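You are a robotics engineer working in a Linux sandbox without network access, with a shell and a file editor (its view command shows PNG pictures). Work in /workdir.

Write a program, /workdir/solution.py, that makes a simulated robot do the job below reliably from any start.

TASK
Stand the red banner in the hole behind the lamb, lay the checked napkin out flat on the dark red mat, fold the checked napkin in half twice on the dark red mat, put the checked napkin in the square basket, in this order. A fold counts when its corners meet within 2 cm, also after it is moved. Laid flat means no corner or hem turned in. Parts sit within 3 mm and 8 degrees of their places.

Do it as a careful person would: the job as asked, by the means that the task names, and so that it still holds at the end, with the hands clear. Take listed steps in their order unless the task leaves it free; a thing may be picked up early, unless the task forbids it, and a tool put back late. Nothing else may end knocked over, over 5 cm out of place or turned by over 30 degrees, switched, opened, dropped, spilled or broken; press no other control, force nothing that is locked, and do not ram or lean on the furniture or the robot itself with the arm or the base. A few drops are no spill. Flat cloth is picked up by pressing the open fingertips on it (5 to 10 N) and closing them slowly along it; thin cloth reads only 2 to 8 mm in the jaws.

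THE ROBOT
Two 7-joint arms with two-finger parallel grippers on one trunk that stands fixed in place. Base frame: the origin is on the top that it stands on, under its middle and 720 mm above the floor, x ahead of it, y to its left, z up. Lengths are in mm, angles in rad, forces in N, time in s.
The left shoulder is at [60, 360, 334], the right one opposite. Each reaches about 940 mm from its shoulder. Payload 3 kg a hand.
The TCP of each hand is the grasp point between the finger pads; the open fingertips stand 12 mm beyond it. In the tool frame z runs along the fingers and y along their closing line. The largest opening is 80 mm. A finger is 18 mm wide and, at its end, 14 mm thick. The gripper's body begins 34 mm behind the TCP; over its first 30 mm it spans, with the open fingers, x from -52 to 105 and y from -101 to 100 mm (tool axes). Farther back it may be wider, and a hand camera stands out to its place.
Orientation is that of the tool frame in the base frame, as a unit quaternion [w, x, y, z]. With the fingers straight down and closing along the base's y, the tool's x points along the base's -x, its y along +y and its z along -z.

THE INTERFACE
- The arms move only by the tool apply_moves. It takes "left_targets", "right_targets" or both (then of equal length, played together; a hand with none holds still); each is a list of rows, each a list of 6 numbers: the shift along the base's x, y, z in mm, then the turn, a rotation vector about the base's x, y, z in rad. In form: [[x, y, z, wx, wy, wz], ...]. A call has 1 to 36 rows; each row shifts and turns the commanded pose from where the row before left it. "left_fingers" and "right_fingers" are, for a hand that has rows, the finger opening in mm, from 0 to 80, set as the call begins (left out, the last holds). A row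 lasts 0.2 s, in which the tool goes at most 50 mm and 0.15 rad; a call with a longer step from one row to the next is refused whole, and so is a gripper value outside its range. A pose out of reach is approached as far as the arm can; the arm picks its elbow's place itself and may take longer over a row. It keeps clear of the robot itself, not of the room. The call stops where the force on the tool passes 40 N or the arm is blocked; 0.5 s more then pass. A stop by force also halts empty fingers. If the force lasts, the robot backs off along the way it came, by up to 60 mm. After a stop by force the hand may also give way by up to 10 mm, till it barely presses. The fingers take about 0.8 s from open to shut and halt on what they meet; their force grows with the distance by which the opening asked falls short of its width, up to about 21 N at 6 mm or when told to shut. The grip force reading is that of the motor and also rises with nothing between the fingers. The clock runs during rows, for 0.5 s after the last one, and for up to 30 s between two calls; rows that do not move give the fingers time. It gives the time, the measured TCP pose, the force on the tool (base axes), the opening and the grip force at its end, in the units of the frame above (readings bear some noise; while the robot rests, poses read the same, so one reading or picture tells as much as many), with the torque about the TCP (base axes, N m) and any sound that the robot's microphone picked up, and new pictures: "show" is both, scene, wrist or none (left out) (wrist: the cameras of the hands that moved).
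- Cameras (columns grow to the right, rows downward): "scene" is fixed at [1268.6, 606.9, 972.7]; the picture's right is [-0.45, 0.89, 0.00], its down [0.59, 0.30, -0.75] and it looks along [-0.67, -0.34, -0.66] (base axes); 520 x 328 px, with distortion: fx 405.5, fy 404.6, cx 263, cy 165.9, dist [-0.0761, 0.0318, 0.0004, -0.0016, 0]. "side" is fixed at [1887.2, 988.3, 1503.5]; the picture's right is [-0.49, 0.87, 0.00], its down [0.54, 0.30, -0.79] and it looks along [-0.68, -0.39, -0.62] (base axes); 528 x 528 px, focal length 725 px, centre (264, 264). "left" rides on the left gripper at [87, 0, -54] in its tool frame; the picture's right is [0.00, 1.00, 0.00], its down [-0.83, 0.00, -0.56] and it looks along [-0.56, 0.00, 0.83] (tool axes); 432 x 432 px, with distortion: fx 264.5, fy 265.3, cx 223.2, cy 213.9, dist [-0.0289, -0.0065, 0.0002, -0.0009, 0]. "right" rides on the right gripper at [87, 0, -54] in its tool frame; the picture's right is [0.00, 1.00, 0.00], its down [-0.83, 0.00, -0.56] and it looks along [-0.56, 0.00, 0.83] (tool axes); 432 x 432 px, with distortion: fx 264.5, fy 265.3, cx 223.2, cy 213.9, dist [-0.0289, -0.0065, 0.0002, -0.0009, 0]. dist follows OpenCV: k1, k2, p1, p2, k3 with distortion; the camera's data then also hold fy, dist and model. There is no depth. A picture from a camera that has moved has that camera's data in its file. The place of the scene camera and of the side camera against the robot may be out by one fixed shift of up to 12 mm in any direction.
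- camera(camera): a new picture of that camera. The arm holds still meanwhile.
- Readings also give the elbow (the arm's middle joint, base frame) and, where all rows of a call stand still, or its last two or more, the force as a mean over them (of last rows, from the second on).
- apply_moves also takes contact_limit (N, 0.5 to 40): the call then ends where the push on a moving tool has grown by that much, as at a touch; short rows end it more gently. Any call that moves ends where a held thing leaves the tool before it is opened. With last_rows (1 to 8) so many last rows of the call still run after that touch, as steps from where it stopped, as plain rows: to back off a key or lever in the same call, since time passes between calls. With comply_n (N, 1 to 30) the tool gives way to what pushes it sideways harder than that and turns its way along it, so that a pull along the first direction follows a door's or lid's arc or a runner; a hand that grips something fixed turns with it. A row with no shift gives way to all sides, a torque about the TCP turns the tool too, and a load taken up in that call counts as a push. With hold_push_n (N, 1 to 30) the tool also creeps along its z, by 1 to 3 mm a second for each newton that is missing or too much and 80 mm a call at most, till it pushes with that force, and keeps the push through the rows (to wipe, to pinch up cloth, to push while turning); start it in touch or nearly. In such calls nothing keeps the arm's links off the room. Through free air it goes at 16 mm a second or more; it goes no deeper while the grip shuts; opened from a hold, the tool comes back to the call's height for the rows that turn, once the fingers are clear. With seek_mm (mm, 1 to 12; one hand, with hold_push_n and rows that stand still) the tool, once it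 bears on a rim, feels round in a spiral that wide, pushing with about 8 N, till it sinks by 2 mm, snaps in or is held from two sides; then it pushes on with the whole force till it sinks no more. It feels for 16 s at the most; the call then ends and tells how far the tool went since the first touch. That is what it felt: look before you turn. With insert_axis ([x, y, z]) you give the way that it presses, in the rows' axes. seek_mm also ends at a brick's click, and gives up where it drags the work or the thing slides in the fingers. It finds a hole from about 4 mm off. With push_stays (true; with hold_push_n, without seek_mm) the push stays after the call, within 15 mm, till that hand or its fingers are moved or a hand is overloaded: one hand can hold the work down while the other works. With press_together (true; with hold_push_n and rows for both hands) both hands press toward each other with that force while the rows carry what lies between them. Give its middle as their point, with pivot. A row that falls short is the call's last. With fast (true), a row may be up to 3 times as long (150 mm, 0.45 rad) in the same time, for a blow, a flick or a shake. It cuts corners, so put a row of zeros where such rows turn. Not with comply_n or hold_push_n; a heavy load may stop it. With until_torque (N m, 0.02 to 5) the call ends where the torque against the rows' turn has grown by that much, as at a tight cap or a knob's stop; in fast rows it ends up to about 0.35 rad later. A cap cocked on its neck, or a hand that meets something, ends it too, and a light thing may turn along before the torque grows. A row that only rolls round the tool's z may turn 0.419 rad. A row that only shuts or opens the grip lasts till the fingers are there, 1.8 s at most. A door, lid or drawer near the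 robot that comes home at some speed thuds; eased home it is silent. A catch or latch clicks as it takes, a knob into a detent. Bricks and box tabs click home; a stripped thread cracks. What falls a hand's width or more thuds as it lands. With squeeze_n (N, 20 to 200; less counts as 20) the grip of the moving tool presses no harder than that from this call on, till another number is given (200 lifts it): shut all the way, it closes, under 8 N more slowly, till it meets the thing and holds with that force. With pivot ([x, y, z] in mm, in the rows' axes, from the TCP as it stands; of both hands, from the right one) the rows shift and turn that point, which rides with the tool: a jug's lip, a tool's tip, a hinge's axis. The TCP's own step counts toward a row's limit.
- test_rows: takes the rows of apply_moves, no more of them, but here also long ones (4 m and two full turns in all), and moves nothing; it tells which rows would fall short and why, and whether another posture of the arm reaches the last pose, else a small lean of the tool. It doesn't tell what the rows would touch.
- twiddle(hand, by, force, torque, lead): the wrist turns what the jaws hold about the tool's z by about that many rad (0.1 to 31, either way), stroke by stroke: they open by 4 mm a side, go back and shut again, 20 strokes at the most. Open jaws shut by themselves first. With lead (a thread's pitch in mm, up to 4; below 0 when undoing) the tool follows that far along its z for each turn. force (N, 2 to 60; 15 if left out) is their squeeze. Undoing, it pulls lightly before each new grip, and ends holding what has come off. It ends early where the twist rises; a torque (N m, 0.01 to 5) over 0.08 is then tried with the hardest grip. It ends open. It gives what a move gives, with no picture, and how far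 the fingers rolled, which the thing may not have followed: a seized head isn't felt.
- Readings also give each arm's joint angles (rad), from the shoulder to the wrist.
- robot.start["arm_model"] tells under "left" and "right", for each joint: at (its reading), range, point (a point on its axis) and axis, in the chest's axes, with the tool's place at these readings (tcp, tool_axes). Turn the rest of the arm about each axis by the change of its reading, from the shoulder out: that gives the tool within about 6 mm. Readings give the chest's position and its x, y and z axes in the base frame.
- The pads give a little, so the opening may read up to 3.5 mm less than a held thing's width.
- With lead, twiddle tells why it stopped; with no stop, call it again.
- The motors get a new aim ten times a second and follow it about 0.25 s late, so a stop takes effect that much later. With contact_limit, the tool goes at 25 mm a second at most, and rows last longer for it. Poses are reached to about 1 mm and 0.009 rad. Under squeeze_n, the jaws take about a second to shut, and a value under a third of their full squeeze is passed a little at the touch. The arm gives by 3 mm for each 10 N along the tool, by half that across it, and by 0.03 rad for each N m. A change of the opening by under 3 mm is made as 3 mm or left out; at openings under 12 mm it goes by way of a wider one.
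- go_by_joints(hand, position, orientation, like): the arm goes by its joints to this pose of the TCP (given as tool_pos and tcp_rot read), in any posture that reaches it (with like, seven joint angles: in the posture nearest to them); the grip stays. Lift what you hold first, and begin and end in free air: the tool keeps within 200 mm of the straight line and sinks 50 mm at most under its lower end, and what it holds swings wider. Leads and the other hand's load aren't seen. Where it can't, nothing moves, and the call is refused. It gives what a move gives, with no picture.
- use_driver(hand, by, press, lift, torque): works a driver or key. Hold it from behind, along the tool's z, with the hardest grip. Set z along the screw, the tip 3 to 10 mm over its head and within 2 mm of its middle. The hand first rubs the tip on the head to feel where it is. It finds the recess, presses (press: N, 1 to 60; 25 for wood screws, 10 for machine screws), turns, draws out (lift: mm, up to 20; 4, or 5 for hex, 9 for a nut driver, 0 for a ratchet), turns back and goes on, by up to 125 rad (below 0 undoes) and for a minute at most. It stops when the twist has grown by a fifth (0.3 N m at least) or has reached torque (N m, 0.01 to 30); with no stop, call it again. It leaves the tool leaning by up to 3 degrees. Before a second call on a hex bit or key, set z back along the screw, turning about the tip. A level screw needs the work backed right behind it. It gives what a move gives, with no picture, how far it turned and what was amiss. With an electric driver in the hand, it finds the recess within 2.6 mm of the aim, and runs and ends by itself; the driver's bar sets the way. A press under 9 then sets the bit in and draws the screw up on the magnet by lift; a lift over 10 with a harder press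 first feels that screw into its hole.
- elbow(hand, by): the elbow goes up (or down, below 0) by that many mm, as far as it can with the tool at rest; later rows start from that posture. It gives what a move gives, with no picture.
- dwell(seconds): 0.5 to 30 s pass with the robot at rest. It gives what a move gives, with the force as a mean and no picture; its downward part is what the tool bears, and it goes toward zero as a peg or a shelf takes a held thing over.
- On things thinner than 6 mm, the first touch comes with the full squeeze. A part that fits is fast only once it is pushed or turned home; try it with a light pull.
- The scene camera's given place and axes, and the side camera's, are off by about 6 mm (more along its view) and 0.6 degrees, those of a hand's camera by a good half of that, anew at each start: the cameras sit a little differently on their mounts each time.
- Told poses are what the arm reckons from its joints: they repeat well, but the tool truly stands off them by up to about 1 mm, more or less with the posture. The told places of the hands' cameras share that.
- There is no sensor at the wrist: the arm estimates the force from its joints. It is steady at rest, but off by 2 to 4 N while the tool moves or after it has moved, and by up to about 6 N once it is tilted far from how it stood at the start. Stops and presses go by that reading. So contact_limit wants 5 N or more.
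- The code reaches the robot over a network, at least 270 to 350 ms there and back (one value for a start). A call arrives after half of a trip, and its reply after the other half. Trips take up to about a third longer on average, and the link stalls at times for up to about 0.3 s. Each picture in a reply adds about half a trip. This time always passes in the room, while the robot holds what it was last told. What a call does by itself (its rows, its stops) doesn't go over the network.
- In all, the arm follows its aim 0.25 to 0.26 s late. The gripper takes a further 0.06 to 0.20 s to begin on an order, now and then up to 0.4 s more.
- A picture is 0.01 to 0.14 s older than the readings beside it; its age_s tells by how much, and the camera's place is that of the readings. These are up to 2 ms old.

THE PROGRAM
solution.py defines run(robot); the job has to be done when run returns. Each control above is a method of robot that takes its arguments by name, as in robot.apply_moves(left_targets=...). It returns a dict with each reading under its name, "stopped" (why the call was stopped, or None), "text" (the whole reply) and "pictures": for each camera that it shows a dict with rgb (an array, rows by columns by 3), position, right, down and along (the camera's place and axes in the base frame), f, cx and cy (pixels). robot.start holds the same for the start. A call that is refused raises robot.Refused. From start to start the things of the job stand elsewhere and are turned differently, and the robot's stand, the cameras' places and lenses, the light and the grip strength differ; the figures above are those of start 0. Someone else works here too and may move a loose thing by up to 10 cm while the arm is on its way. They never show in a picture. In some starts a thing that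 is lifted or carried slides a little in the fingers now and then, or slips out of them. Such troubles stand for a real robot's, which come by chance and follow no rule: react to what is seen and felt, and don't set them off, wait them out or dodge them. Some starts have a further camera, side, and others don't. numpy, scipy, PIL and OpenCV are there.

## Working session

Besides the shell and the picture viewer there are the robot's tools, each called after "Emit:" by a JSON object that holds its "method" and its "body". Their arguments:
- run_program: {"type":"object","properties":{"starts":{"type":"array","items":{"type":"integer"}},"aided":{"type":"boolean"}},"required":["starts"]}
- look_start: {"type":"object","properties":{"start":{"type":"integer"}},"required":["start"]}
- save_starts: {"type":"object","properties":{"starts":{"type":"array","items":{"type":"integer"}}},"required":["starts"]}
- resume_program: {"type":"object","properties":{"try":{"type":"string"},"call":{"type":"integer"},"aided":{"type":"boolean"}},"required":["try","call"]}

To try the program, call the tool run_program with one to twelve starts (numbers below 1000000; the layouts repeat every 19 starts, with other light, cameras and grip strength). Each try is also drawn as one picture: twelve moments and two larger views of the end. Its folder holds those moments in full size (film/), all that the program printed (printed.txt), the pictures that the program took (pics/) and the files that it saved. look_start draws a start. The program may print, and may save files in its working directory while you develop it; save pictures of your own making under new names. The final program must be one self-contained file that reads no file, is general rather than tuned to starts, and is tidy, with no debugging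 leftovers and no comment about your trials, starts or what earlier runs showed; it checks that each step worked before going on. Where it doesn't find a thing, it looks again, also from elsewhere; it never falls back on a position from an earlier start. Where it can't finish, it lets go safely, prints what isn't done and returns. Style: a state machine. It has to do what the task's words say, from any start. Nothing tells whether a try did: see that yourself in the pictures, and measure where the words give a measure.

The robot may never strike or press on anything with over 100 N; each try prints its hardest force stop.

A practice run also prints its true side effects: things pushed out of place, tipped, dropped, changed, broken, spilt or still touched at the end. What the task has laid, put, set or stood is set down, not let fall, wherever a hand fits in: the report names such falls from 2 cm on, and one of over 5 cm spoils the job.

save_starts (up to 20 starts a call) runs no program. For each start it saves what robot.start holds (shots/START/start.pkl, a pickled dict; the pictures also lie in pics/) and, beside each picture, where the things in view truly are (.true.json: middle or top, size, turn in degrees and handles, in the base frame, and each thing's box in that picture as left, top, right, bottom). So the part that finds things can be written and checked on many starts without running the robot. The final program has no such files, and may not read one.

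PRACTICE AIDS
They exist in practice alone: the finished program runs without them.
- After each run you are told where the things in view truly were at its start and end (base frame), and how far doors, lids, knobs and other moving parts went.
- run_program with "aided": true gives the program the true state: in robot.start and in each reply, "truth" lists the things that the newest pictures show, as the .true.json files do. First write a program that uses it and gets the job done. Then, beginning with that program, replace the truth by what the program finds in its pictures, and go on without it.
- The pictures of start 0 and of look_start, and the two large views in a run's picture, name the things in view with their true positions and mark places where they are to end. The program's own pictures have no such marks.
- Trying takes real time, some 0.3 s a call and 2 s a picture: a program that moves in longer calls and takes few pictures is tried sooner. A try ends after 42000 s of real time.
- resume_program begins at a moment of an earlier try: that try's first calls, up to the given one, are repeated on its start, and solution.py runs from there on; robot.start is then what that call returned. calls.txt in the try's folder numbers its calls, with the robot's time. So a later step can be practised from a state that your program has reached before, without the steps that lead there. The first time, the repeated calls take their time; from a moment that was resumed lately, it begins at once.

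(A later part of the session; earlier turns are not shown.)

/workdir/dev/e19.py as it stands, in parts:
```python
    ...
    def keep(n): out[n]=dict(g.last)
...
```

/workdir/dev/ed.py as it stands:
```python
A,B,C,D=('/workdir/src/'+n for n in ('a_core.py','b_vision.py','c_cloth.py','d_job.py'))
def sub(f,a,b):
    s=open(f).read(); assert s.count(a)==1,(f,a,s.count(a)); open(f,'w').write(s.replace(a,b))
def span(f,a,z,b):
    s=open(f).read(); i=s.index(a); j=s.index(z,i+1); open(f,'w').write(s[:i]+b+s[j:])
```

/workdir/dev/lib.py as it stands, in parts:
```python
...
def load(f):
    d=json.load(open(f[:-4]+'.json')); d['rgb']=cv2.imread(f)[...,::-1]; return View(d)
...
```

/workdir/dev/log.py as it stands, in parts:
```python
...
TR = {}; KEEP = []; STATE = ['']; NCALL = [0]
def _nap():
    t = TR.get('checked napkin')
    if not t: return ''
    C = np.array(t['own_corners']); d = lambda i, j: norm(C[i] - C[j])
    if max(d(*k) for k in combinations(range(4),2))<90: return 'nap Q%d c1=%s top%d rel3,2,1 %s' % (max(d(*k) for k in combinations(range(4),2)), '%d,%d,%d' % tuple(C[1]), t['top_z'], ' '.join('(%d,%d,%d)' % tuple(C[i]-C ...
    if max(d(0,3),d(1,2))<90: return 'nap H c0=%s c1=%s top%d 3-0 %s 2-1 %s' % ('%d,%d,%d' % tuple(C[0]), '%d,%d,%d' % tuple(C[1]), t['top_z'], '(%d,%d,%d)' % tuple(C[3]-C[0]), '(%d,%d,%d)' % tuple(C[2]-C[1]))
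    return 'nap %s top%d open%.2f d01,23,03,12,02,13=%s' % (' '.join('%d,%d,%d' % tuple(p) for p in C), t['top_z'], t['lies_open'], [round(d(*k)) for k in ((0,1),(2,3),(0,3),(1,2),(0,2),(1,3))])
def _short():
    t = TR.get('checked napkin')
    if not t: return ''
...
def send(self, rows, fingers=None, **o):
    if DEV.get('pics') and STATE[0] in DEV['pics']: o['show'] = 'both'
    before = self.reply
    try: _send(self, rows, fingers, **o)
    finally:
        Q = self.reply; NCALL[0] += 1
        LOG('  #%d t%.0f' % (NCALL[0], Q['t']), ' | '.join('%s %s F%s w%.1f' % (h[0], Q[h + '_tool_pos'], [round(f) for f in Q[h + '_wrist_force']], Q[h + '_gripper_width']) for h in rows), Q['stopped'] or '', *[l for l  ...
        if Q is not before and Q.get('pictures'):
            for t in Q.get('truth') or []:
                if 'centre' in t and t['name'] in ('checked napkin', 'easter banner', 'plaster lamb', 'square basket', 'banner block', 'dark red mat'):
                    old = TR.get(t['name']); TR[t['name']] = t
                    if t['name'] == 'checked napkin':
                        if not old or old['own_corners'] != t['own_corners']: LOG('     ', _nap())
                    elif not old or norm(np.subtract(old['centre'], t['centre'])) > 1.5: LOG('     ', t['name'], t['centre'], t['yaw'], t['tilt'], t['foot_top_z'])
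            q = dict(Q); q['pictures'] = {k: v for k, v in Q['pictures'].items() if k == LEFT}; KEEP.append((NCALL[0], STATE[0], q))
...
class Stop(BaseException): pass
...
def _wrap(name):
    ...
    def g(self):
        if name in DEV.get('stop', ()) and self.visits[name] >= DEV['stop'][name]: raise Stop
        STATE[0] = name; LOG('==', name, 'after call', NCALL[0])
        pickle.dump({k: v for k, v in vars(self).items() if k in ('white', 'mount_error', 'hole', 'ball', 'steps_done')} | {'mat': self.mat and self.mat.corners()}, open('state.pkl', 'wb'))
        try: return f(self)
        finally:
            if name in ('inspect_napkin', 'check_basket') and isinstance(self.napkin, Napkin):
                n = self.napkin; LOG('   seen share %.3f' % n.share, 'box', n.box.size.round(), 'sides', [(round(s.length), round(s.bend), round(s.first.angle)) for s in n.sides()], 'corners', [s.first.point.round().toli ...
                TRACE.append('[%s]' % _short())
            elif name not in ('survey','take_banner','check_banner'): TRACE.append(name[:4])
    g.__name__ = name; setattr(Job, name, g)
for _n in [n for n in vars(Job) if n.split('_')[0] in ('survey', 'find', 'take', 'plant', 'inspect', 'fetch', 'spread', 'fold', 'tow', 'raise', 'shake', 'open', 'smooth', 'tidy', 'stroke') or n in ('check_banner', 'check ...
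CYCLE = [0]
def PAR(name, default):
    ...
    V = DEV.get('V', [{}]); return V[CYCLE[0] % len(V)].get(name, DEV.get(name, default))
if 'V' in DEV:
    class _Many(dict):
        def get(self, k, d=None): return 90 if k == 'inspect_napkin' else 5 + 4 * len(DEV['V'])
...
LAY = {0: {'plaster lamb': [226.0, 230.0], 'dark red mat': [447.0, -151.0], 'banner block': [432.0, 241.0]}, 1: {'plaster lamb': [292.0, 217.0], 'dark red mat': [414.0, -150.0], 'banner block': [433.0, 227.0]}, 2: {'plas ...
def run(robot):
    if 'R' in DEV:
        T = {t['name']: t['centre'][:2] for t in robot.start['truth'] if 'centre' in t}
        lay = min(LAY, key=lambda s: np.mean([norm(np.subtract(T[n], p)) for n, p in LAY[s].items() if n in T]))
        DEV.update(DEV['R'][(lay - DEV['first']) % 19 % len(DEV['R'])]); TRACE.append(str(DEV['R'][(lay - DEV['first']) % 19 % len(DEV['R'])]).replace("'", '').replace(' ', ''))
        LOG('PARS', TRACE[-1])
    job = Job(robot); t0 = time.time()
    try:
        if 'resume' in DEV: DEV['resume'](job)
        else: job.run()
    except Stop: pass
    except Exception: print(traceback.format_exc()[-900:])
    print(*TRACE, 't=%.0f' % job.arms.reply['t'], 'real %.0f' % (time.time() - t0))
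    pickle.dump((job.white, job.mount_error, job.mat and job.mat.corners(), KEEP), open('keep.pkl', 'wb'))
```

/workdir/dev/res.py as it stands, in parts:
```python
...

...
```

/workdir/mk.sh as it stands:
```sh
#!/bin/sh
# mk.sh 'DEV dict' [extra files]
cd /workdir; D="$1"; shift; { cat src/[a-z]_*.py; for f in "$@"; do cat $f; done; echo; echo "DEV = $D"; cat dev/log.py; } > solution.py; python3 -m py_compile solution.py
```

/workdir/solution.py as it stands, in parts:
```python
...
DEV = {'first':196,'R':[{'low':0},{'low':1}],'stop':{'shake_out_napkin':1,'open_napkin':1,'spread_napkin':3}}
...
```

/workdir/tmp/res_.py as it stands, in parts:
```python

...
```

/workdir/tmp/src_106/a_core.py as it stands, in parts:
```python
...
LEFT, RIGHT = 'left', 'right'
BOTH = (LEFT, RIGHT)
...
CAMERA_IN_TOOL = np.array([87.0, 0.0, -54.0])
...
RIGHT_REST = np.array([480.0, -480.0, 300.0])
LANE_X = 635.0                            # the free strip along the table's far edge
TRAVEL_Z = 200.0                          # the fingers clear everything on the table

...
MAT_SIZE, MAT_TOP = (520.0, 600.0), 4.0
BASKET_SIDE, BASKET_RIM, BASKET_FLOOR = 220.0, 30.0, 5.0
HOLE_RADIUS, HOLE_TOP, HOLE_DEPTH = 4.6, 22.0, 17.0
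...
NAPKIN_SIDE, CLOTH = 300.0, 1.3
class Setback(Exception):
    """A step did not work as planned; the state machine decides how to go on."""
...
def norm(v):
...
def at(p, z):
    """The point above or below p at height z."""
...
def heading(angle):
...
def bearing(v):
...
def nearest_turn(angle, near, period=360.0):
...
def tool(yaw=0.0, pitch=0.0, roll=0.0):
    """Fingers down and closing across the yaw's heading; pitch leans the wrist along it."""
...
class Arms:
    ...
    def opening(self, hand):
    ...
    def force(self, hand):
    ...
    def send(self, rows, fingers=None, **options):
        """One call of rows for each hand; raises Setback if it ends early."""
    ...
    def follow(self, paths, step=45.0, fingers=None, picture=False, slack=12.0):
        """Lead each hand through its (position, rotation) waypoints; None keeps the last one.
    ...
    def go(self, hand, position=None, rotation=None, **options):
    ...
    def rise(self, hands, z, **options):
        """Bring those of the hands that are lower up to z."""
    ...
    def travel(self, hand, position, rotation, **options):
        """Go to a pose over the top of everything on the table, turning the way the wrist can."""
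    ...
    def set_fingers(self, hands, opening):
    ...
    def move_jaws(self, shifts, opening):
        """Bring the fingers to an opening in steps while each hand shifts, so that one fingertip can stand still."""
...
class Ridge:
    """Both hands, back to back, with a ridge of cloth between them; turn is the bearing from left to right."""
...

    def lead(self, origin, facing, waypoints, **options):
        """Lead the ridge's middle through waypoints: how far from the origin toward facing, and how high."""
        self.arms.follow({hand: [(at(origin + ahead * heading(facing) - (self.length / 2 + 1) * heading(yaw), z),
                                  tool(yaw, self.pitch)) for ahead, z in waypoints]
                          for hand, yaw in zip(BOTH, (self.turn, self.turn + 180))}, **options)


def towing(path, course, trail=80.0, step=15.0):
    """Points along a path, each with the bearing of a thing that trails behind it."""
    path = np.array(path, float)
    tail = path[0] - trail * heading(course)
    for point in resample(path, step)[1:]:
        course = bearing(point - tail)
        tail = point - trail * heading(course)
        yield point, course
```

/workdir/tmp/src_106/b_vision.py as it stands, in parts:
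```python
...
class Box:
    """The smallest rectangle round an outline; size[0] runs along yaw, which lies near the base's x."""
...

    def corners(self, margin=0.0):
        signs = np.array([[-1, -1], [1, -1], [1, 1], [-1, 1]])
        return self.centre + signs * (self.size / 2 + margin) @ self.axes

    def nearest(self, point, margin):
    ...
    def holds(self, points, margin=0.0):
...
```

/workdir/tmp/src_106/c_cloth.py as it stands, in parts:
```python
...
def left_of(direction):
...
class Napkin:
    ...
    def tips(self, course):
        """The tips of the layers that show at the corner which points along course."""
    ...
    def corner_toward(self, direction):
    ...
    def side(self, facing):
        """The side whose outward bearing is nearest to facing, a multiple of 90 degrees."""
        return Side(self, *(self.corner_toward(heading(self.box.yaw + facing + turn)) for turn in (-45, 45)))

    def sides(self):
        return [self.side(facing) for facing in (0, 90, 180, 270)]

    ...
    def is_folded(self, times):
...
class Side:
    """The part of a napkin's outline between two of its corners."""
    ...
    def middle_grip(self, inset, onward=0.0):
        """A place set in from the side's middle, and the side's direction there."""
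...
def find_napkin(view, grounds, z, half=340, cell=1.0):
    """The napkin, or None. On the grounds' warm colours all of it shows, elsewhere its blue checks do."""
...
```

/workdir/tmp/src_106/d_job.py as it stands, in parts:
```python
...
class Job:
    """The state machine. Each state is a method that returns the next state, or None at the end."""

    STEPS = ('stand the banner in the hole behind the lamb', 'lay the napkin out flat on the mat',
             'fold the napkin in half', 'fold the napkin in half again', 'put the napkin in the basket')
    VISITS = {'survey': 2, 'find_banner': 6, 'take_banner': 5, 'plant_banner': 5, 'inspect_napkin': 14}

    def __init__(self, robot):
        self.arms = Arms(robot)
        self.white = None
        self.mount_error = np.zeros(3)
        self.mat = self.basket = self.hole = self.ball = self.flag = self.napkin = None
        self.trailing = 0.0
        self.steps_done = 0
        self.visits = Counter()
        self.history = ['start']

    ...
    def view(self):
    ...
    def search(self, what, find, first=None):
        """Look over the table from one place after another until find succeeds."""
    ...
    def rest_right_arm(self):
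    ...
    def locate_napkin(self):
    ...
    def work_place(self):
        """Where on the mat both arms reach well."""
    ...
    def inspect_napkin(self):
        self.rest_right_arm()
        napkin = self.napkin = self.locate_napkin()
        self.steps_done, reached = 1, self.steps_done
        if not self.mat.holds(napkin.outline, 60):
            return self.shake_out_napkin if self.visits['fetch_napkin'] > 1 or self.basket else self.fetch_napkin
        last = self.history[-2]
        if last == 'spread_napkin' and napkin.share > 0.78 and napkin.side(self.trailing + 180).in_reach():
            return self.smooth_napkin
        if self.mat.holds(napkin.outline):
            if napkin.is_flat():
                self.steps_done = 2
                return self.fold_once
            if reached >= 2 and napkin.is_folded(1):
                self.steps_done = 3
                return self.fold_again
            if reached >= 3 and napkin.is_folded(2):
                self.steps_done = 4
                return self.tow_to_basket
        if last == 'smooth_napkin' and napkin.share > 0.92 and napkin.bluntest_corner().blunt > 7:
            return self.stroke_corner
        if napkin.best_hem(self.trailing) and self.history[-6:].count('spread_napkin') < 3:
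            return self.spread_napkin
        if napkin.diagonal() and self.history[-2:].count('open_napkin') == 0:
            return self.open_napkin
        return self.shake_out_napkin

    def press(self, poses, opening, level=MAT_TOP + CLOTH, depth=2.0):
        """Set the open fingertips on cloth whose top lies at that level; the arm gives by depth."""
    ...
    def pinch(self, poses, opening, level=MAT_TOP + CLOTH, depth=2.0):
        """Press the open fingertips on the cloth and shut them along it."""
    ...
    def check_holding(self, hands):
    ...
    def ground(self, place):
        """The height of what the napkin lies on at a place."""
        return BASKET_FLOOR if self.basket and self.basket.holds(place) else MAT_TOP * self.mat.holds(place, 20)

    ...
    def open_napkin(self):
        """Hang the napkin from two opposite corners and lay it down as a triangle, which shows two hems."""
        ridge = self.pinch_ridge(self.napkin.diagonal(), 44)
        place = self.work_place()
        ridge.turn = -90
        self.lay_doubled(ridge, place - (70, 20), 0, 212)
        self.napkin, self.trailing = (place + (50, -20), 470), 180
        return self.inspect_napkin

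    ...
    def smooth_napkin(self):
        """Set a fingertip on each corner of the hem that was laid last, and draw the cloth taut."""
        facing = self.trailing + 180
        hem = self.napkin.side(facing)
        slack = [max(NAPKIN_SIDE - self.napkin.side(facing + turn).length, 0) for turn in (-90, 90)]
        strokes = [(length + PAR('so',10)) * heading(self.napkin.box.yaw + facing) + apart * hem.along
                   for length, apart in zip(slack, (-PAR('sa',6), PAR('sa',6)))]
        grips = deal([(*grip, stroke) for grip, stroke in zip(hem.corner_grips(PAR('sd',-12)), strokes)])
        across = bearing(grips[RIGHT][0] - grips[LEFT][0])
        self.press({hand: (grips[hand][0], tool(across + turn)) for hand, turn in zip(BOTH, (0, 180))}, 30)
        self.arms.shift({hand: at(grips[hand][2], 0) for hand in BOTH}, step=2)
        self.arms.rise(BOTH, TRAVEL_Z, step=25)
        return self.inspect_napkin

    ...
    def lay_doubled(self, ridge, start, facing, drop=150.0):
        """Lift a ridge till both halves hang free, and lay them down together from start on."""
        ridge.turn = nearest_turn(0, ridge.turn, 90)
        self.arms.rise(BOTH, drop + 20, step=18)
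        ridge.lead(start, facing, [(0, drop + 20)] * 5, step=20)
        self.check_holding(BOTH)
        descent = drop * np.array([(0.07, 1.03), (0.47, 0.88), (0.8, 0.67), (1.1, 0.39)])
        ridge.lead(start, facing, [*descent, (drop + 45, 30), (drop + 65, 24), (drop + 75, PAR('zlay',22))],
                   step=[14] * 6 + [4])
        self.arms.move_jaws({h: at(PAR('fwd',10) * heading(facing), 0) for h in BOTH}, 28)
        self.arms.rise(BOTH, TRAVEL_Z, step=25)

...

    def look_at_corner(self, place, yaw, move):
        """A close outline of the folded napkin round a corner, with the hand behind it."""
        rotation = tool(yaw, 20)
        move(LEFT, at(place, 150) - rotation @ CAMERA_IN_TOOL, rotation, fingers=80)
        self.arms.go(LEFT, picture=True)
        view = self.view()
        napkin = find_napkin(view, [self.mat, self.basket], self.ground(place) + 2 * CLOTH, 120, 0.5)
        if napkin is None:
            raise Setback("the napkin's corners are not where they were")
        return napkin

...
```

```bash
cd /workdir; cat dev/ls.py; cat dev/k.py | head -40; cd dev; python3 f2.py 106 106; python3 - <<'E'
import pickle,numpy as np,cv2,json,glob
w,e,mat,K=pickle.load(open('/workdir/runs/106_start197/keep.pkl','rb'))
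ims=[np.asarray(q['pictures']['left']['rgb']) for n,s,q in K if n in (85,101,108) or n>=116]
print([(n,s) for n,s,q in K])
cv2.imwrite('/workdir/tmp/m.png',np.hstack(ims[:4])[...,::-1])
for s in range(19):
    T={}
    for f in glob.glob('/workdir/shots/%d/pics/*.true.json'%s):
        for t in json.load(open(f))['things']:
            if 'centre' in t: T[t['name']]=t
    print(s,[(k[:9],T[k]['centre'][:2],T[k].get('yaw')) for k in ('square basket','dark red mat') if k in T],[ (k,T[k]['centre'],T[k].get('size')) for k in T if k not in ('square basket','dark red mat','plaster lamb','easter banner','checked napkin','banner block') and abs(T[k]['centre'][1])<680 and 0<T[k]['centre'][0]<800])
E
```

```text
# ls.py RUN[:start] n cam [size]: the last n pictures of a camera
from k import *
a=sys.argv[1].split(':'); cam=sys.argv[3]
fs=sorted(glob.glob('/workdir/runs/%03d_start%s/pics/*_%s.png'%(int(a[0]),a[1] if len(a)>1 else '*',cam)))
fs=eval('fs[%s]'%sys.argv[2]); S=int((sys.argv+[0])[4] or 216); ims=[]
for f in fs:
    im=cv2.imread(f)
    if len(sys.argv)>5: im=im[170:400,108:338]
    if cam=='scene': im=im[130:290,230:390]
    if cam=='side': im=im[220:440,190:410]
    im=cv2.resize(im,(S,S),interpolation=cv2.INTER_AREA if S<im.shape[0] else cv2.INTER_CUBIC); cv2.putText(im,f.split('/')[-1][:3],(3,12),0,0.4,(0,255,255),1); ims.append(im)
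sheet(ims,1320//S)
import pickle,glob,sys
for f in sorted(glob.glob('/workdir/src/[a-z]_*.py')): exec(open(f).read())
np.set_printoptions(precision=1,suppress=True,linewidth=200)
class K:
    def __init__(s,run,start):
        s.white,s.err,mat,s.keep=pickle.load(open('/workdir/runs/%03d_start%d/keep.pkl'%(run,start),'rb')); s.mat=None if mat is None else Box(mat)
    def reps(s,state): return [q for n,st,q in s.keep if st==state and 'left' in q['pictures']]
    def views(s,state): return [View(q,s.white,s.err) for q in s.reps(state)]
    def call(s,c): return [View(q,s.white,s.err) for n,st,q in s.keep if n==c][0]
def starts(run): return sorted(int(f.split('start')[1].split('/')[0]) for f in glob.glob('/workdir/runs/%03d_*/keep.pkl'%run))
def thing(q,name):
    for t in q.get('truth',[]):
        if t['name']==name and 'centre' in t: return t
def hcat(ims):
    H=max(i.shape[0] for i in ims); return np.hstack([cv2.copyMakeBorder(i,0,H-i.shape[0],0,4,0) for i in ims])
def vcat(ims):
    W=max(i.shape[1] for i in ims); return np.vstack([cv2.copyMakeBorder(i,0,4,0,W-i.shape[1],0) for i in ims])
def u8(rgb,t=None):
    im=np.ascontiguousarray(np.clip(rgb*160,0,255).astype(np.uint8)[...,::-1])
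    if t is not None: cv2.putText(im,str(t),(3,14),0,0.5,(0,255,255),1)
    return im
def sheet(ims,cols,k=1,out='/workdir/tmp/m.png'):
    im=vcat([hcat(ims[i:i+cols]) for i in range(0,len(ims),cols)]); cv2.imwrite(out,cv2.resize(im,None,fx=k,fy=k,interpolation=cv2.INTER_AREA if k<1 else cv2.INTER_CUBIC))
[(2, 'survey'), (3, 'survey'), (4, 'survey'), (5, 'find_banner'), (6, 'find_banner'), (7, 'find_banner'), (8, 'find_banner'), (9, 'take_banner'), (10, 'take_banner'), (13, 'plant_banner'), (19, 'check_banner'), (20, 'check_banner'), (21, 'inspect_napkin'), (22, 'inspect_napkin'), (30, 'inspect_napkin'), (47, 'inspect_napkin'), (55, 'inspect_napkin'), (69, 'inspect_napkin'), (84, 'inspect_napkin'), (85, 'tow_to_basket'), (87, 'tow_to_basket'), (91, 'tow_to_basket'), (101, 'tow_to_basket'), (108, 'tow_to_basket'), (115, 'tow_to_basket'), (116, 'check_basket'), (117, 'check_basket'), (121, 'inspect_napkin')]
0 [('square ba', [361.0, 413.0], -90.0), ('dark red ', [447.0, -151.0], -90.0)] []
1 [('square ba', [361.0, 413.0], -90.0), ('dark red ', [414.0, -150.0], -90.0)] []
2 [('square ba', [361.0, 413.0], -90.0), ('dark red ', [414.0, -145.0], -89.0)] []
3 [('square ba', [361.0, 413.0], -90.0), ('dark red ', [419.0, -157.0], -89.0)] []
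4 [('square ba', [361.0, 413.0], -90.0), ('dark red ', [438.0, -153.0], -91.0)] []
5 [('square ba', [361.0, 413.0], -90.0), ('dark red ', [398.0, -149.0], -90.0)] []
6 [('dark red ', [394.0, 46.0], -91.0)] []
7 [('square ba', [361.0, 413.0], -90.0), ('dark red ', [402.0, -154.0], -90.0)] []
8 [('square ba', [361.0, 413.0], -90.0), ('dark red ', [413.0, -155.0], -89.0)] []
9 [('square ba', [361.0, 613.0], -90.0), ('dark red ', [394.0, 48.0], -92.0)] []
10 [('square ba', [361.0, 413.0], -90.0), ('dark red ', [405.0, -152.0], -91.0)] []
11 [('square ba', [361.0, 413.0], -90.0), ('dark red ', [414.0, -150.0], -90.0)] []
12 [('square ba', [361.0, 413.0], -90.0), ('dark red ', [417.0, -155.0], -90.0)] []
13 [('square ba', [361.0, 413.0], -90.0), ('dark red ', [447.0, -157.0], -90.0)] []
14 [('square ba', [361.0, 413.0], -90.0), ('dark red ', [420.0, -154.0], -91.0)] []
15 [('square ba', [361.0, 413.0], -90.0), ('dark red ', [432.0, -155.0], -90.0)] []
16 [('square ba', [361.0, 413.0], -90.0), ('dark red ', [404.0, -149.0], -91.0)] []
17 [('square ba', [361.0, 413.0], -90.0), ('dark red ', [424.0, -152.0], -92.0)] []
18 [('square ba', [361.0, 413.0], -90.0), ('dark red ', [406.0, -148.0], -91.0)] []
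```

View /workdir/tmp/m.png

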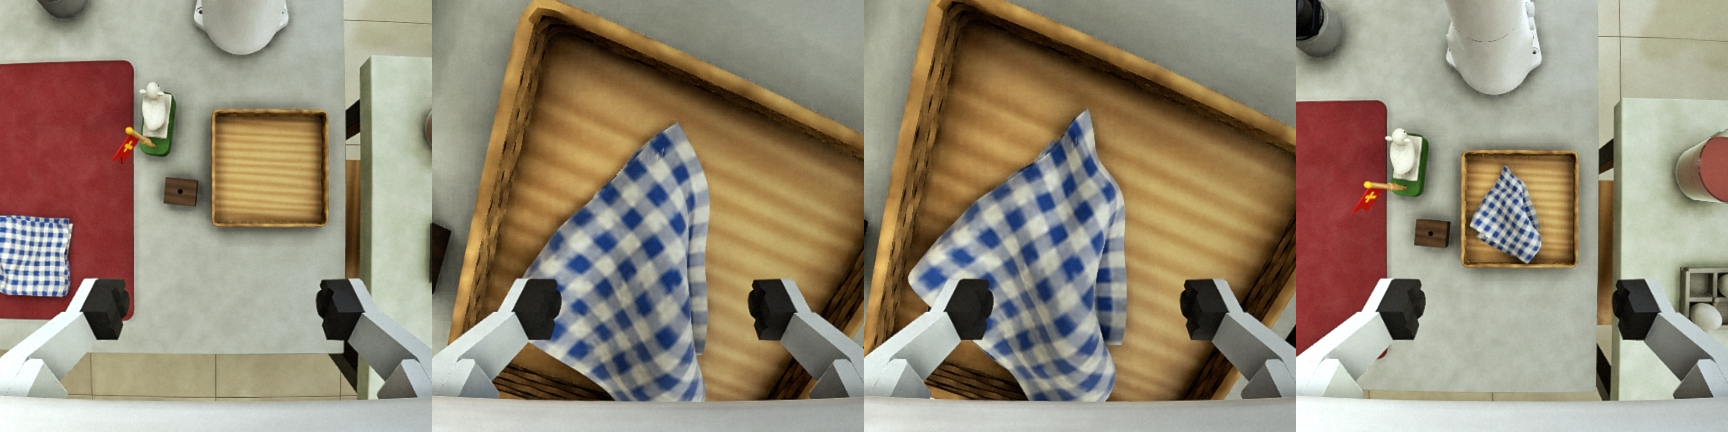

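```bash
cd /workdir; cat > dev/x35.py <<'E'

def exp(self):
    arms = self.arms; STATE[0]='x'
    def say(tag):
        self.rest_right_arm(); self.napkin=self.locate_napkin(); print(tag,_nap()[4:])
    def bk(tag):
        arms.send({LEFT:[np.zeros(6)]*3},show='both'); t=TR['square basket']; print(tag,t['centre'],t['yaw'],t['tilt'],t['foot_top_z'],arms.force(LEFT),arms.reply['left_wrist_torque'],arms.opening(LEFT))
    say('start'); nap=self.napkin
    b=self.search('b',find_basket); print(b.centre,b.size,b.yaw)
    g=b.centre+106*b.axes[0]; r=tool(b.yaw-90)
    arms.travel(LEFT,at(g,70),r,fingers=34); arms.go(LEFT,at(g,21),step=10); bk('down')
    arms.set_fingers([LEFT],0); bk('shut')
    arms.go(LEFT,at(g,80),step=8); bk('up')
    arms.go(LEFT,at(g+(130,0),80),step=20);arms.go(LEFT,at(g+(130,-250),80),step=20); bk('moved')
    arms.go(LEFT,at(g+(130,0),80),step=20); arms.go(LEFT,at(g,80),step=20); bk('back')
    arms.go(LEFT,at(g,21.5),step=5); arms.set_fingers([LEFT],34); arms.rise([LEFT],120); bk('free')
    self.napkin=nap
    for k in range(2):
        side=self.napkin.side(0); mid,al=side.middle_grip(14); out=-left_of(al)
        ridge=Ridge(arms,122,bearing(-al),-23)
        for h,s,y in ((LEFT,1,0),(RIGHT,-1,180)): arms.travel(h,at(mid+s*62*al,200),tool(ridge.turn+y,-23),fingers=44)
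        ridge.lead(mid,bearing(out),[(0,50),(0,22),(0,22)],step=[30,5,1],picture=True)
        arms.send({h:[np.zeros(6)] for h in BOTH},0,show='both'); print('grip',[arms.opening(h) for h in BOTH],_nap()[4:])
        ridge.lead(mid,bearing(out),[(5,55),(25,55),(30,22)],step=8)
        arms.move_jaws({h: at(5*out, 0) for h in BOTH}, 28); arms.rise(BOTH,200,step=25)
        say('dragged')
E
python3 dev/res.py 106 197 4 "" dev/x35.py
```

```text
(no output)
```

Emit:
{"method": "resume_program", "body": {"try": "106_start197", "call": 84, "aided": true}}

```text
start 197: the program ran to its end; ended at 379 s after 38 calls; force stops 0; side effects: none; picture: runs/107_start197/film.png
truly, at the start (base frame, mm): plaster lamb middle [273.0, 198.0, 40.0], turned 173.0 degrees; easter banner middle [403.0, 216.0, 73.0], turned -95.0 degrees; checked napkin middle [599.0, 322.0, 11.0], its own corners [[504.0, 440.0, 1.0], [507.0, 224.0, 1.0], [690.0, 192.0, 1.0], [683.0, 427.0, 1.0]], 48% lying open; dark red mat top [402.0, -154.0, 4.0], turned -90.0 degrees; square basket top [361.0, 413.0, 5.0], turned -90.0 degrees; square basket middle [361.0, 413.0, 15.0], turned -90.0 degrees; white egg middle [546.0, 742.0, 71.0], turned 0.0 degrees; dark red mat middle [402.0, -154.0, 2.0], turned -90.0 degrees; banner block middle [405.0, 243.0, 12.0], turned -95.0 degrees; white egg middle [494.0, 794.0, 71.0], turned 0.0 degrees; dye bowl middle [290.0, 750.0, 80.0], turned 0.0 degrees
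truly, at the end (base frame, mm): plaster lamb middle [274.0, 198.0, 40.0], turned 173.0 degrees; easter banner middle [340.0, 175.0, 71.0], turned -37.0 degrees; checked napkin middle [613.0, -59.0, 8.0], its own corners [[531.0, 10.0, 5.0], [550.0, 12.0, 19.0], [531.0, -5.0, 7.0], [530.0, -3.0, 6.0]], 27% lying open; dark red mat top [402.0, -154.0, 4.0], turned -90.0 degrees; square basket top [359.0, 412.0, 5.0], turned -90.0 degrees; small t-shirt middle [369.0, -584.0, 52.0], its own corners (two of the hem, then the upper outer ends) [[479.0, -559.0, 55.0], [476.0, -634.0, 49.0], [397.0, -651.0, 51.0], [400.0, -521.0, 52.0]], the middle of its top edge [480.0, -582.0, 51.0], 29% lying open; folded t-shirt middle [376.0, -582.0, 31.0], turned -89.0 degrees; folded t-shirt middle [387.0, -589.0, 10.0], turned -91.0 degrees; dark red mat middle [402.0, -154.0, 2.0], turned -90.0 degrees; banner block middle [405.0, 243.0, 12.0], turned -95.0 degrees
start Q16 c1=467,19,18 top26 rel3,2,1 (-6,-14,0) (-10,-6,2) (0,-6,13)
[360.68272701 411.570775  ] [222. 220.] 0.0
down [361.0, 413.0, 15.0] -90.0 0 [0.0, 30.0] [-0.7  1.6  1.2] [-0.36, 0.05, 0.01] 34.3
shut [359.0, 413.0, 15.0] -90.0 0 [0.0, 30.0] [-1.1  1.8  0.9] [-0.53, 0.02, -0.03] 4.9
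up [359.0, 412.0, 74.0] -90.0 0 [58.0, 89.0] [-1.9  0.6 -1.3] [-0.26, -0.32, 0.0] 4.9
moved [490.0, 164.0, 74.0] -90.0 0 [59.0, 89.0] [-0.8  0.4 -1.8] [-0.23, -0.18, -0.02] 4.9
back [359.0, 413.0, 74.0] -90.0 0 [59.0, 90.0] [-1.6  0.5 -1.4] [-0.14, -0.29, 0.09] 4.9
free [359.0, 412.0, 15.0] -90.0 0 [0.0, 30.0] [0.3 0.9 1. ] [-0.25, 0.21, 0.0] 34.0
grip [3.7, 2.4] Q30 c1=483,24,16 top31 rel3,2,1 (-3,-15,0) (-7,-7,1) (15,7,11)
dragged Q29 c1=511,19,18 top32 rel3,2,1 (-3,-15,0) (-7,-6,1) (11,7,13)
grip [11.6, 2.7] Q30 c1=525,15,18 top36 rel3,2,1 (0,-14,1) (0,-14,2) (22,3,13)
dragged Q28 c1=550,12,19 top31 rel3,2,1 (-1,-13,1) (0,-15,2) (19,2,14)
t=378 real 156
```

```bash
cd /workdir; ls runs/107_start197/pics | tr '\n' ' '; tail -32 runs/107_start197/log.txt; cd dev; python3 ls.py 107 -6: left 330
```

```text
115_left.json 115_left.png 116_left.json 116_left.png 118_left.json 118_left.png 121_left.json 121_left.png 121_scene.json 121_scene.png 123_left.json 123_left.png 123_scene.json 123_scene.png 125_left.json 125_left.png 125_scene.json 125_scene.png 128_left.json 128_left.png 128_scene.json 128_scene.png 131_left.json 131_left.png 131_scene.json 131_scene.png 135_left.json 135_left.png 135_scene.json 135_scene.png 138_left.json 138_left.png 138_right.json 138_right.png 139_left.json 139_left.png 139_right.json 139_right.png 139_scene.json 139_scene.png 145_left.json 145_left.png 149_left.json 149_left.png 149_right.json 149_right.png 150_left.json 150_left.png 150_right.json 150_right.png 150_scene.json 150_scene.png 155_left.json 155_left.png   #14 t307 l [466.5, 410.0, 80.5] F[-2, 1, -2] w4.9 
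  #15 t309 l [466.8, 410.2, 80.5] F[-2, 0, -1] w4.9 
      square basket [359.0, 413.0, 74.0] -90.0 0 [59.0, 90.0]
  #16 t312 l [467.4, 410.2, 22.0] F[-2, 1, -2] w4.9 
  #17 t314 l [467.0, 409.8, 22.0] F[-2, 1, 1] w34.0 
  #18 t315 l [466.8, 410.2, 120.3] F[0, 1, 1] w34.0 
  #19 t317 l [466.9, 410.2, 120.2] F[0, 1, 1] w34.0 
      square basket [359.0, 412.0, 15.0] -90.0 0 [0.0, 30.0]
  #20 t321 l [597.7, 1.5, 200.0] F[-1, 0, 0] w44.0 
  #21 t325 r [594.8, -120.5, 199.7] F[1, 1, -1] w43.9 
  #22 t328 l [598.0, 1.9, 22.1] F[0, 2, 4] w44.0 | r [594.8, -119.9, 22.0] F[2, 1, 1] w43.9 
  #23 t330 l [598.1, 2.0, 22.1] F[0, 1, 4] w3.7 | r [594.8, -119.8, 23.1] F[1, 1, 2] w2.4 
      nap Q30 c1=483,24,16 top31 rel3,2,1 (-3,-15,0) (-7,-7,1) (15,7,11)
  #24 t334 l [628.4, 1.7, 22.3] F[0, 0, 1] w3.7 | r [625.0, -120.6, 23.3] F[0, 2, 2] w2.4 
  #25 t335 l [630.3, 1.4, 22.0] F[0, 1, 1] w15.8 | r [627.3, -120.8, 22.2] F[1, 2, -1] w16.3 
  #26 t336 l [632.5, 1.8, 22.3] F[1, 0, 0] w27.7 | r [629.5, -120.9, 22.1] F[0, 2, 0] w28.2 
  #27 t339 l [632.1, 1.1, 198.9] F[-1, 0, 0] w27.9 | r [629.8, -121.9, 200.1] F[2, 1, -2] w28.2 
  #28 t343 r [480.1, -479.8, 300.1] F[0, 2, 0] w28.2 
  #29 t348 l [596.0, -57.6, 210.6] F[0, 0, 0] w79.9 
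      nap Q29 c1=511,19,18 top32 rel3,2,1 (-3,-15,0) (-7,-6,1) (11,7,13)
  #30 t352 l [632.9, 5.1, 198.6] F[0, 0, 0] w43.9 
  #31 t357 r [635.1, -116.7, 199.3] F[1, -1, -1] w44.4 
  #32 t360 l [632.8, 4.7, 21.8] F[-1, -1, 2] w44.0 | r [635.1, -116.5, 21.5] F[1, 1, 1] w44.4 
      nap Q28 c1=510,19,18 top32 rel3,2,1 (-3,-15,0) (-7,-6,1) (10,7,13)
  #33 t362 l [632.7, 4.9, 21.9] F[-2, 0, 3] w11.6 | r [635.2, -116.7, 21.9] F[2, 1, 1] w2.7 
      nap Q30 c1=525,15,18 top36 rel3,2,1 (0,-14,1) (0,-14,2) (22,3,13)
  #34 t366 l [663.3, 5.1, 22.2] F[-2, 0, 4] w11.4 | r [665.1, -116.6, 21.9] F[1, 1, 2] w2.7 
  #35 t367 l [668.3, 5.4, 21.9] F[0, 1, 3] w28.2 | r [670.2, -116.3, 21.8] F[1, 0, 0] w27.9 
  #36 t370 l [667.5, 5.8, 198.6] F[0, 1, 0] w28.4 | r [670.4, -117.1, 199.6] F[1, 1, -1] w27.9 
  #37 t374 r [479.9, -479.2, 299.8] F[1, 1, 0] w27.9 
  #38 t378 l [637.4, -57.0, 210.3] F[1, -1, 1] w79.6 
      nap Q28 c1=550,12,19 top31 rel3,2,1 (-1,-13,1) (0,-15,2) (19,2,14)
```

View /workdir/tmp/m.png

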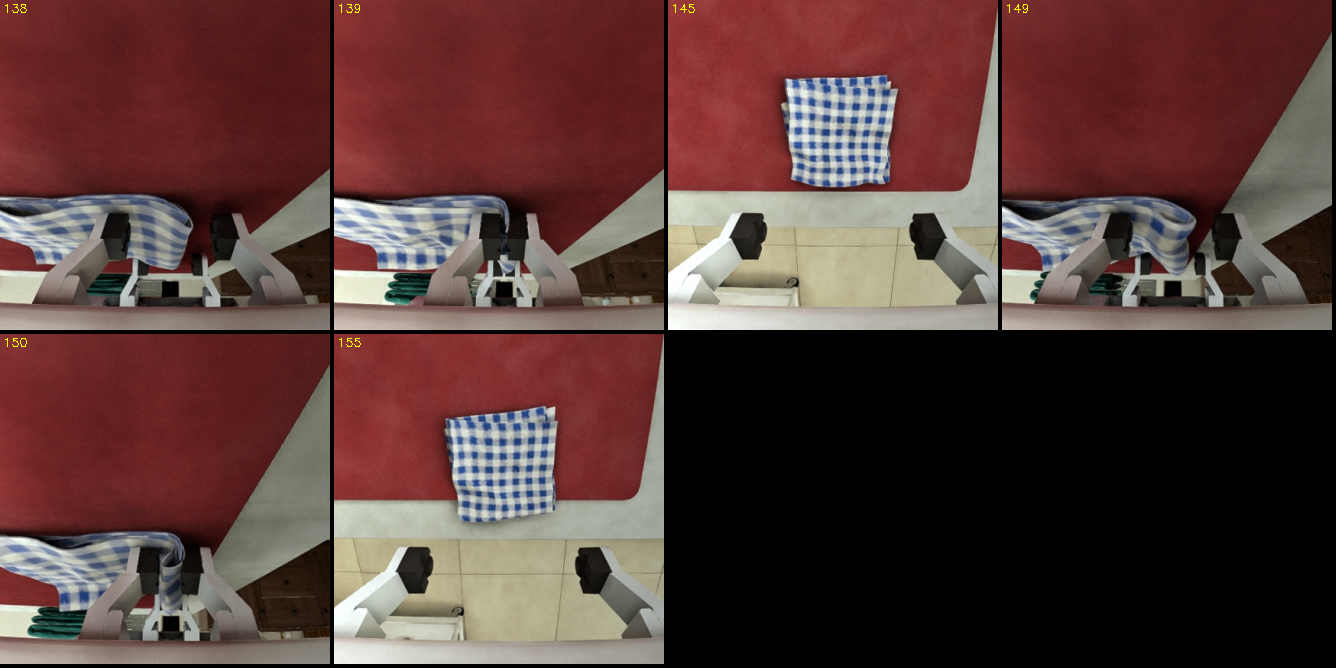

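```bash
cd /workdir/dev; cat > e22.py <<'E'
from ed import *
span(A,'''

def towing(''','''        yield point, course''','')
sub(A,'''        yield point, course
''','''
    def swing(self, place, z, turn, **options):
        """Carry the ridge to a place and turn it on the way, keeping its length."""
        middle = np.mean([self.arms.aim[hand][0][:2] for hand in BOTH], 0)
        stages = zip(np.linspace(middle, place, 5)[1:], np.linspace(self.turn, turn, 5)[1:])
        self.turn = turn
        self._follow([(point, z, turn) for point, turn in stages] + [(place, z, turn)] * 4, **options)
''')
span(A,'''    def lead(self''','''
    def swing''','''    def _follow(self, stages, **options):
        self.arms.follow({hand: [(at(middle - (self.length / 2 + 1) * heading(turn + back), z),
                                  tool(turn + back, self.pitch)) for middle, z, turn in stages]
                          for hand, back in zip(BOTH, (0, 180))}, **options)

    def lead(self, origin, facing, waypoints, **options):
        """Lead the ridge's middle through waypoints: how far from the origin toward facing, and how high."""
        self._follow([(origin + ahead * heading(facing), z, self.turn) for ahead, z in waypoints], **options)
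''')
sub(A,"BASKET_SIDE, BASKET_RIM, BASKET_FLOOR = 220.0, 30.0, 5.0","BASKET_SIDE, BASKET_WALL, BASKET_RIM, BASKET_FLOOR = 220.0, 7.0, 30.0, 5.0")
sub(A,"LANE_X = 635.0                            # the free strip along the table's far edge\n","RUNWAY, RUNWAY_START = 45.0, np.array([295.0, -205.0])   # the longest line that both hands reach side by side\n")
sub(C,'''        """The side whose outward bearing is nearest to facing, a multiple of 90 degrees."""
        return Side(self, *(self.corner_toward(heading(self.box.yaw + facing + turn)) for turn in (-45, 45)))''','''        """The side whose outward bearing is nearest to facing."""
        return Side(self, *(self.corner_toward(heading(self.box.facing(facing) + turn)) for turn in (-45, 45)))''')
sub(C,"return [self.side(facing) for facing in (0, 90, 180, 270)]","return [self.side(self.box.yaw + turn) for turn in (0, 90, 180, 270)]")
sub(B,'''    def corners(self, margin=0.0):''','''    def facing(self, about):
        """The outward bearing of the side that faces most nearly that way."""
        return nearest_turn(self.yaw, about, 90)

    def corners(self, margin=0.0):''')
sub(D,"heading(self.napkin.box.yaw + facing) + apart","heading(self.napkin.box.facing(facing)) + apart")
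sub(D,'''        ridge.turn = nearest_turn(0, ridge.turn, 90)
        self.arms.rise(BOTH, drop + 20, step=18)
        ridge.lead(start, facing, [(0, drop + 20)] * 5, step=20)
''','''        self.arms.rise(BOTH, drop + 20, step=18)
        ridge.swing(start, drop + 20, nearest_turn(facing + 90, ridge.turn, 180), step=20)
''')
sub(D,'''        place = self.work_place()
        self.lay_doubled(ridge, place - (100, 0), 0)
        self.napkin, self.trailing = (place + (60, 0), 220), 135
''','''        self.lay_doubled(ridge, RUNWAY_START, RUNWAY)
        self.napkin, self.trailing = (RUNWAY_START + 160 * heading(RUNWAY), 220), RUNWAY + 135
''')
sub(D,"                return self.tow_to_basket","                return self.nip_corners")
sub(D,"return BASKET_FLOOR if self.basket and self.basket.holds(place) else MAT_TOP * self.mat.holds(place, 20)",
"""if self.basket and self.basket.holds(place):
            return BASKET_FLOOR + MAT_TOP * self.mat.holds(self.basket.centre)
        return MAT_TOP * self.mat.holds(place, 20)""")
sub(D,"self.mat = self.basket = self.hole","self.mat = self.basket = self.home = self.hole")
span(D,'''    def look_at_corner''','''

def run(robot)''','''    def look_at_tips(self, place, course):
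        """The tips that show from close by at the corner which points along course."""
        rotation = tool(course + 180, 20)
        self.arms.travel(LEFT, at(place, 150) - rotation @ CAMERA_IN_TOOL, rotation, fingers=80, picture=True)
        napkin = find_napkin(self.view(), [self.mat, self.basket], self.ground(place) + 2 * CLOTH, 120, 0.5)
        if napkin is None:
            raise Setback("the napkin's corners are not where they were")
        PAR('s%d=' % np.ptp(napkin.tips(course) @ heading(course + 90)) + _short(), 0)
        return napkin.tips(course)

    def nip_corners(self):
        """Push the tips of the four corners onto one another from both sides."""
        course = self.napkin.box.facing(RUNWAY) + 135
        axes = np.array([heading(course), heading(course + 90)])
        ahead, aside = (self.look_at_tips(self.napkin.corner_toward(axes[0]).point, course) @ axes.T).T
        line = min(ahead.max() - 8, ahead.min() - 2)
        left, right = max(aside + ahead - line), min(aside - ahead + line)
        place, widest = (line, (left + right) / 2) @ axes, 70
        if self.basket and self.basket.holds(place):
            place = self.basket.nearest(place, -42)
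            room = BASKET_SIDE / 2 - np.abs(self.basket.axes @ (place - self.basket.centre)).max()
            widest = min(46 + 2.8 * (room - 42), widest)
        if PAR('nip%d' % self.visits['nip_corners'], 1):
            self.pinch({LEFT: (place, tool(course + 180, 5))}, np.clip(left - right + 14, 46, widest), self.ground(place), depth=-0.3)
            with suppress(Slipped):
                self.arms.set_fingers([LEFT], 30)
            self.arms.go(LEFT, at(place, 52), step=15)
            self.look_at_tips(place, course)
        return self.inspect_basket

    def inspect_basket(self):
        self.rest_right_arm()
        basket = self.basket = self.search('the basket', find_basket, self.basket and self.basket.centre)
        self.home = self.home or basket
        napkin = self.napkin = self.locate_napkin()
        if not napkin.is_folded(2):
            raise Setback('the napkin has come unfolded')
        if not basket.holds(napkin.outline, 12):
            return self.draw_into_basket if self.history[-2] == 'bring_basket' else self.bring_basket
        if self.history[-2] == 'draw_into_basket':
            return self.nip_corners
        if norm(basket.centre - self.home.centre) > 30:
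            return self.return_basket
        self.steps_done = 5
        return None

    def carry_basket(self, wall, stages):
        """Take the basket by the wall that faces that way; each stage is a place for it and that wall's bearing."""
        arms = self.arms

        def pose(centre, facing, lift):
            grip = centre + (BASKET_SIDE - BASKET_WALL) / 2 * heading(facing)
            return at(grip, MAT_TOP * self.mat.holds(centre) + BASKET_RIM - 9 + lift), tool(facing - 90)

        first = self.basket.centre, self.basket.facing(wall)
        arms.travel(LEFT, *pose(*first, 45), fingers=26)
        arms.go(LEFT, *pose(*first, 0), step=6)
        arms.set_fingers([LEFT], 0)
        if not 3 < arms.opening(LEFT) < 12:
            raise Setback("the fingers did not close on the basket's wall")
        path = [pose(*stage, 42) for stage in (first, *stages)] + [pose(*stages[-1], lift) for lift in (10, 0.5)]
        arms.follow({LEFT: path}, step=[8] + [22] * len(stages) + [10, 3])
        centre, facing = stages[-1]
        self.basket = Box(centre + BASKET_SIDE / np.sqrt(2) * heading(facing + np.arange(45, 360, 90)).T)
        arms.set_fingers([LEFT], 22)
        arms.rise([LEFT], 80, step=15)

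    def bring_basket(self):
        """Both hands cannot reach the basket where it stands, so set it down just beyond the napkin's crease."""
        crease, facing = self.napkin.side(RUNWAY), self.napkin.box.facing(RUNWAY)
        goal = crease.middle_grip(0)[0] + (BASKET_SIDE / 2 + 32) * heading(facing) + 4 * heading(facing + 90)
        self.carry_basket(0, [(np.array([goal[0], self.basket.centre[1]]), 0), (goal + (0, 90), facing - 90), (goal, facing - 90)])
        return self.inspect_basket

    def draw_into_basket(self):
        """Take the crease by both ends, so that the layers keep their places, and draw the napkin in over the rim."""
        arms, basket = self.arms, self.basket
        middle, along = self.napkin.side(RUNWAY).middle_grip(0)
        facing, opening = self.napkin.box.facing(RUNWAY), PAR('ro', 30)
        root = middle - PAR('rb', 22) * heading(facing)
        ridge = Ridge(arms, 122, facing - 90, -23)
        self.press({hand: (root + opening / 2 * heading(facing) - 62 * heading(yaw), tool(yaw, ridge.pitch))
                    for hand, yaw in zip(BOTH, (facing - 90, facing + 90))}, opening, MAT_TOP + 2.5 * CLOTH, PAR('rd', 1))
        arms.move_jaws({hand: at(-PAR('rs', 0.5) * opening * heading(facing), 0) for hand in BOTH}, 0)
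        ridge.lead(root, facing, [(0, 34)], step=6, picture=True); PAR('g=' + _short(), 0)
        self.check_holding(BOTH)
        rim = (basket.centre - root) @ heading(facing) - BASKET_SIDE / 2
        end = rim + BASKET_SIDE - BASKET_WALL - 42
        ridge.lead(root, facing, [(rim - 30, 58), (rim + 40, 58), (rim + 100, 36), (end - 10, 29), (end, 27)], step=[10] * 4 + [4])
        arms.move_jaws({hand: at(10 * heading(facing), 0) for hand in BOTH}, 28)
        arms.rise(BOTH, TRAVEL_Z, step=25)
        self.napkin = (basket.centre, BASKET_SIDE)
        return self.inspect_basket

    def return_basket(self):
        centre, home = self.basket.centre, self.home
        self.carry_basket(RUNWAY - 90, [(centre + (0, 90), RUNWAY - 90), (np.array([centre[0], home.centre[1]]), home.yaw),
                                        (home.centre, home.yaw)])
        self.napkin = (home.centre, BASKET_SIDE)
        return self.inspect_basket
''')
sub(D,"'inspect_napkin': 14}","'inspect_napkin': 14, 'inspect_basket': 12}")
L='/workdir/dev/log.py'
sub(L,"'tidy', 'stroke')","'tidy', 'stroke', 'nip', 'bring', 'draw', 'return')")
sub(L,"if name in ('inspect_napkin', 'check_basket')","if name in ('inspect_napkin', 'inspect_basket')")
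span(L,"if 'V' in DEV:\n    class","LAY = ","")
sub(L,"'%s %s F%s w%.1f' % (h[0], Q[h + '_tool_pos'], [round(f) for f in Q[h + '_wrist_force']], Q[h + '_gripper_width'])","'%s %s F%s w%.1f j%.1f' % (h[0], Q[h + '_tool_pos'], [round(f) for f in Q[h + '_wrist_force']], Q[h + '_gripper_width'], Q[h + '_joint angles'][2])")
E
PYTHONPATH=. python3 e22.py; cd ..; python3 dev/res.py 106 197 3 "'stop':{'shake_out_napkin':1,'open_napkin':1,'spread_napkin':1},'pics':['draw_into_basket']"; grep -n "LANE_X\|towing" src/*.py
```

```text
(no output)
```

Emit:
{"method": "resume_program", "body": {"try": "106_start197", "call": 69, "aided": true}}

```text
start 197: the program ran to its end; ended at 609 s after 134 calls; force stops 2, the hardest at 40 N; side effects: napkin basket was pushed out of place; picture: runs/108_start197/film.png
truly, at the start (base frame, mm): plaster lamb middle [273.0, 198.0, 40.0], turned 173.0 degrees; easter banner middle [403.0, 216.0, 73.0], turned -95.0 degrees; checked napkin middle [599.0, 322.0, 11.0], its own corners [[504.0, 440.0, 1.0], [507.0, 224.0, 1.0], [690.0, 192.0, 1.0], [683.0, 427.0, 1.0]], 48% lying open; dark red mat top [402.0, -154.0, 4.0], turned -90.0 degrees; square basket top [361.0, 413.0, 5.0], turned -90.0 degrees; square basket middle [361.0, 413.0, 15.0], turned -90.0 degrees; white egg middle [546.0, 742.0, 71.0], turned 0.0 degrees; dark red mat middle [402.0, -154.0, 2.0], turned -90.0 degrees; banner block middle [405.0, 243.0, 12.0], turned -95.0 degrees; white egg middle [494.0, 794.0, 71.0], turned 0.0 degrees; dye bowl middle [290.0, 750.0, 80.0], turned 0.0 degrees
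truly, at the end (base frame, mm): plaster lamb middle [274.0, 198.0, 40.0], turned 173.0 degrees; easter banner middle [340.0, 175.0, 71.0], turned -37.0 degrees; checked napkin middle [410.0, -93.0, 9.0], its own corners [[311.0, -87.0, 19.0], [310.0, -97.0, 22.0], [313.0, -94.0, 10.0], [318.0, -91.0, 7.0]], 26% lying open; dark red mat top [402.0, -154.0, 4.0], turned -90.0 degrees; square basket top [562.0, 67.0, 9.0], turned 46.0 degrees; dark red mat middle [402.0, -154.0, 2.0], turned -90.0 degrees; square basket middle [562.0, 67.0, 19.0], turned 46.0 degrees; small t-shirt middle [369.0, -584.0, 52.0], its own corners (two of the hem, then the upper outer ends) [[479.0, -559.0, 55.0], [476.0, -634.0, 49.0], [397.0, -651.0, 51.0], [400.0, -521.0, 52.0]], the middle of its top edge [480.0, -582.0, 51.0], 29% lying open; folded t-shirt middle [376.0, -582.0, 31.0], turned -89.0 degrees; folded t-shirt middle [387.0, -589.0, 10.0], turned -91.0 degrees; banner block middle [405.0, 243.0, 12.0], turned -95.0 degrees
inspect_basket: the left hand fell short of its aim
inspect_basket: the left hand fell short of its aim
bring_basket: stopped in row 1 (left hand): the force on the tool passed its limit at 40 N (the readings are from after the stop)
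draw_into_basket: stopped in row 4 (left hand): the force on the tool passed its limit at 40 N (the readings are from after the stop)
draw_into_basket: the left hand holds no cloth
Giving up: nip_corners does not succeed.
Not done: put the napkin in the basket.
[0.53/9,13] fold [0.28/20] s16=0.28/20 s8=0.27/16 nip_ [0.27/16] brin [0.27/16] [0.27/16] s8=0.27/16 s9=0.26/13 nip_ [0.26/13] brin [0.26/13] [0.26/13] s9=0.26/13 s11=0.26/19 nip_ [0.26/19] brin [0.26/19] s11=0.26/19 s12=0.26/18 nip_ [0.26/18] brin [0.26/18] draw [0.26/18] s11=0.26/18 s14=0.26/20 nip_ [0.26/20] brin [0.26/20] g=0.25/18 draw [0.26/18] t=608 real 519
```

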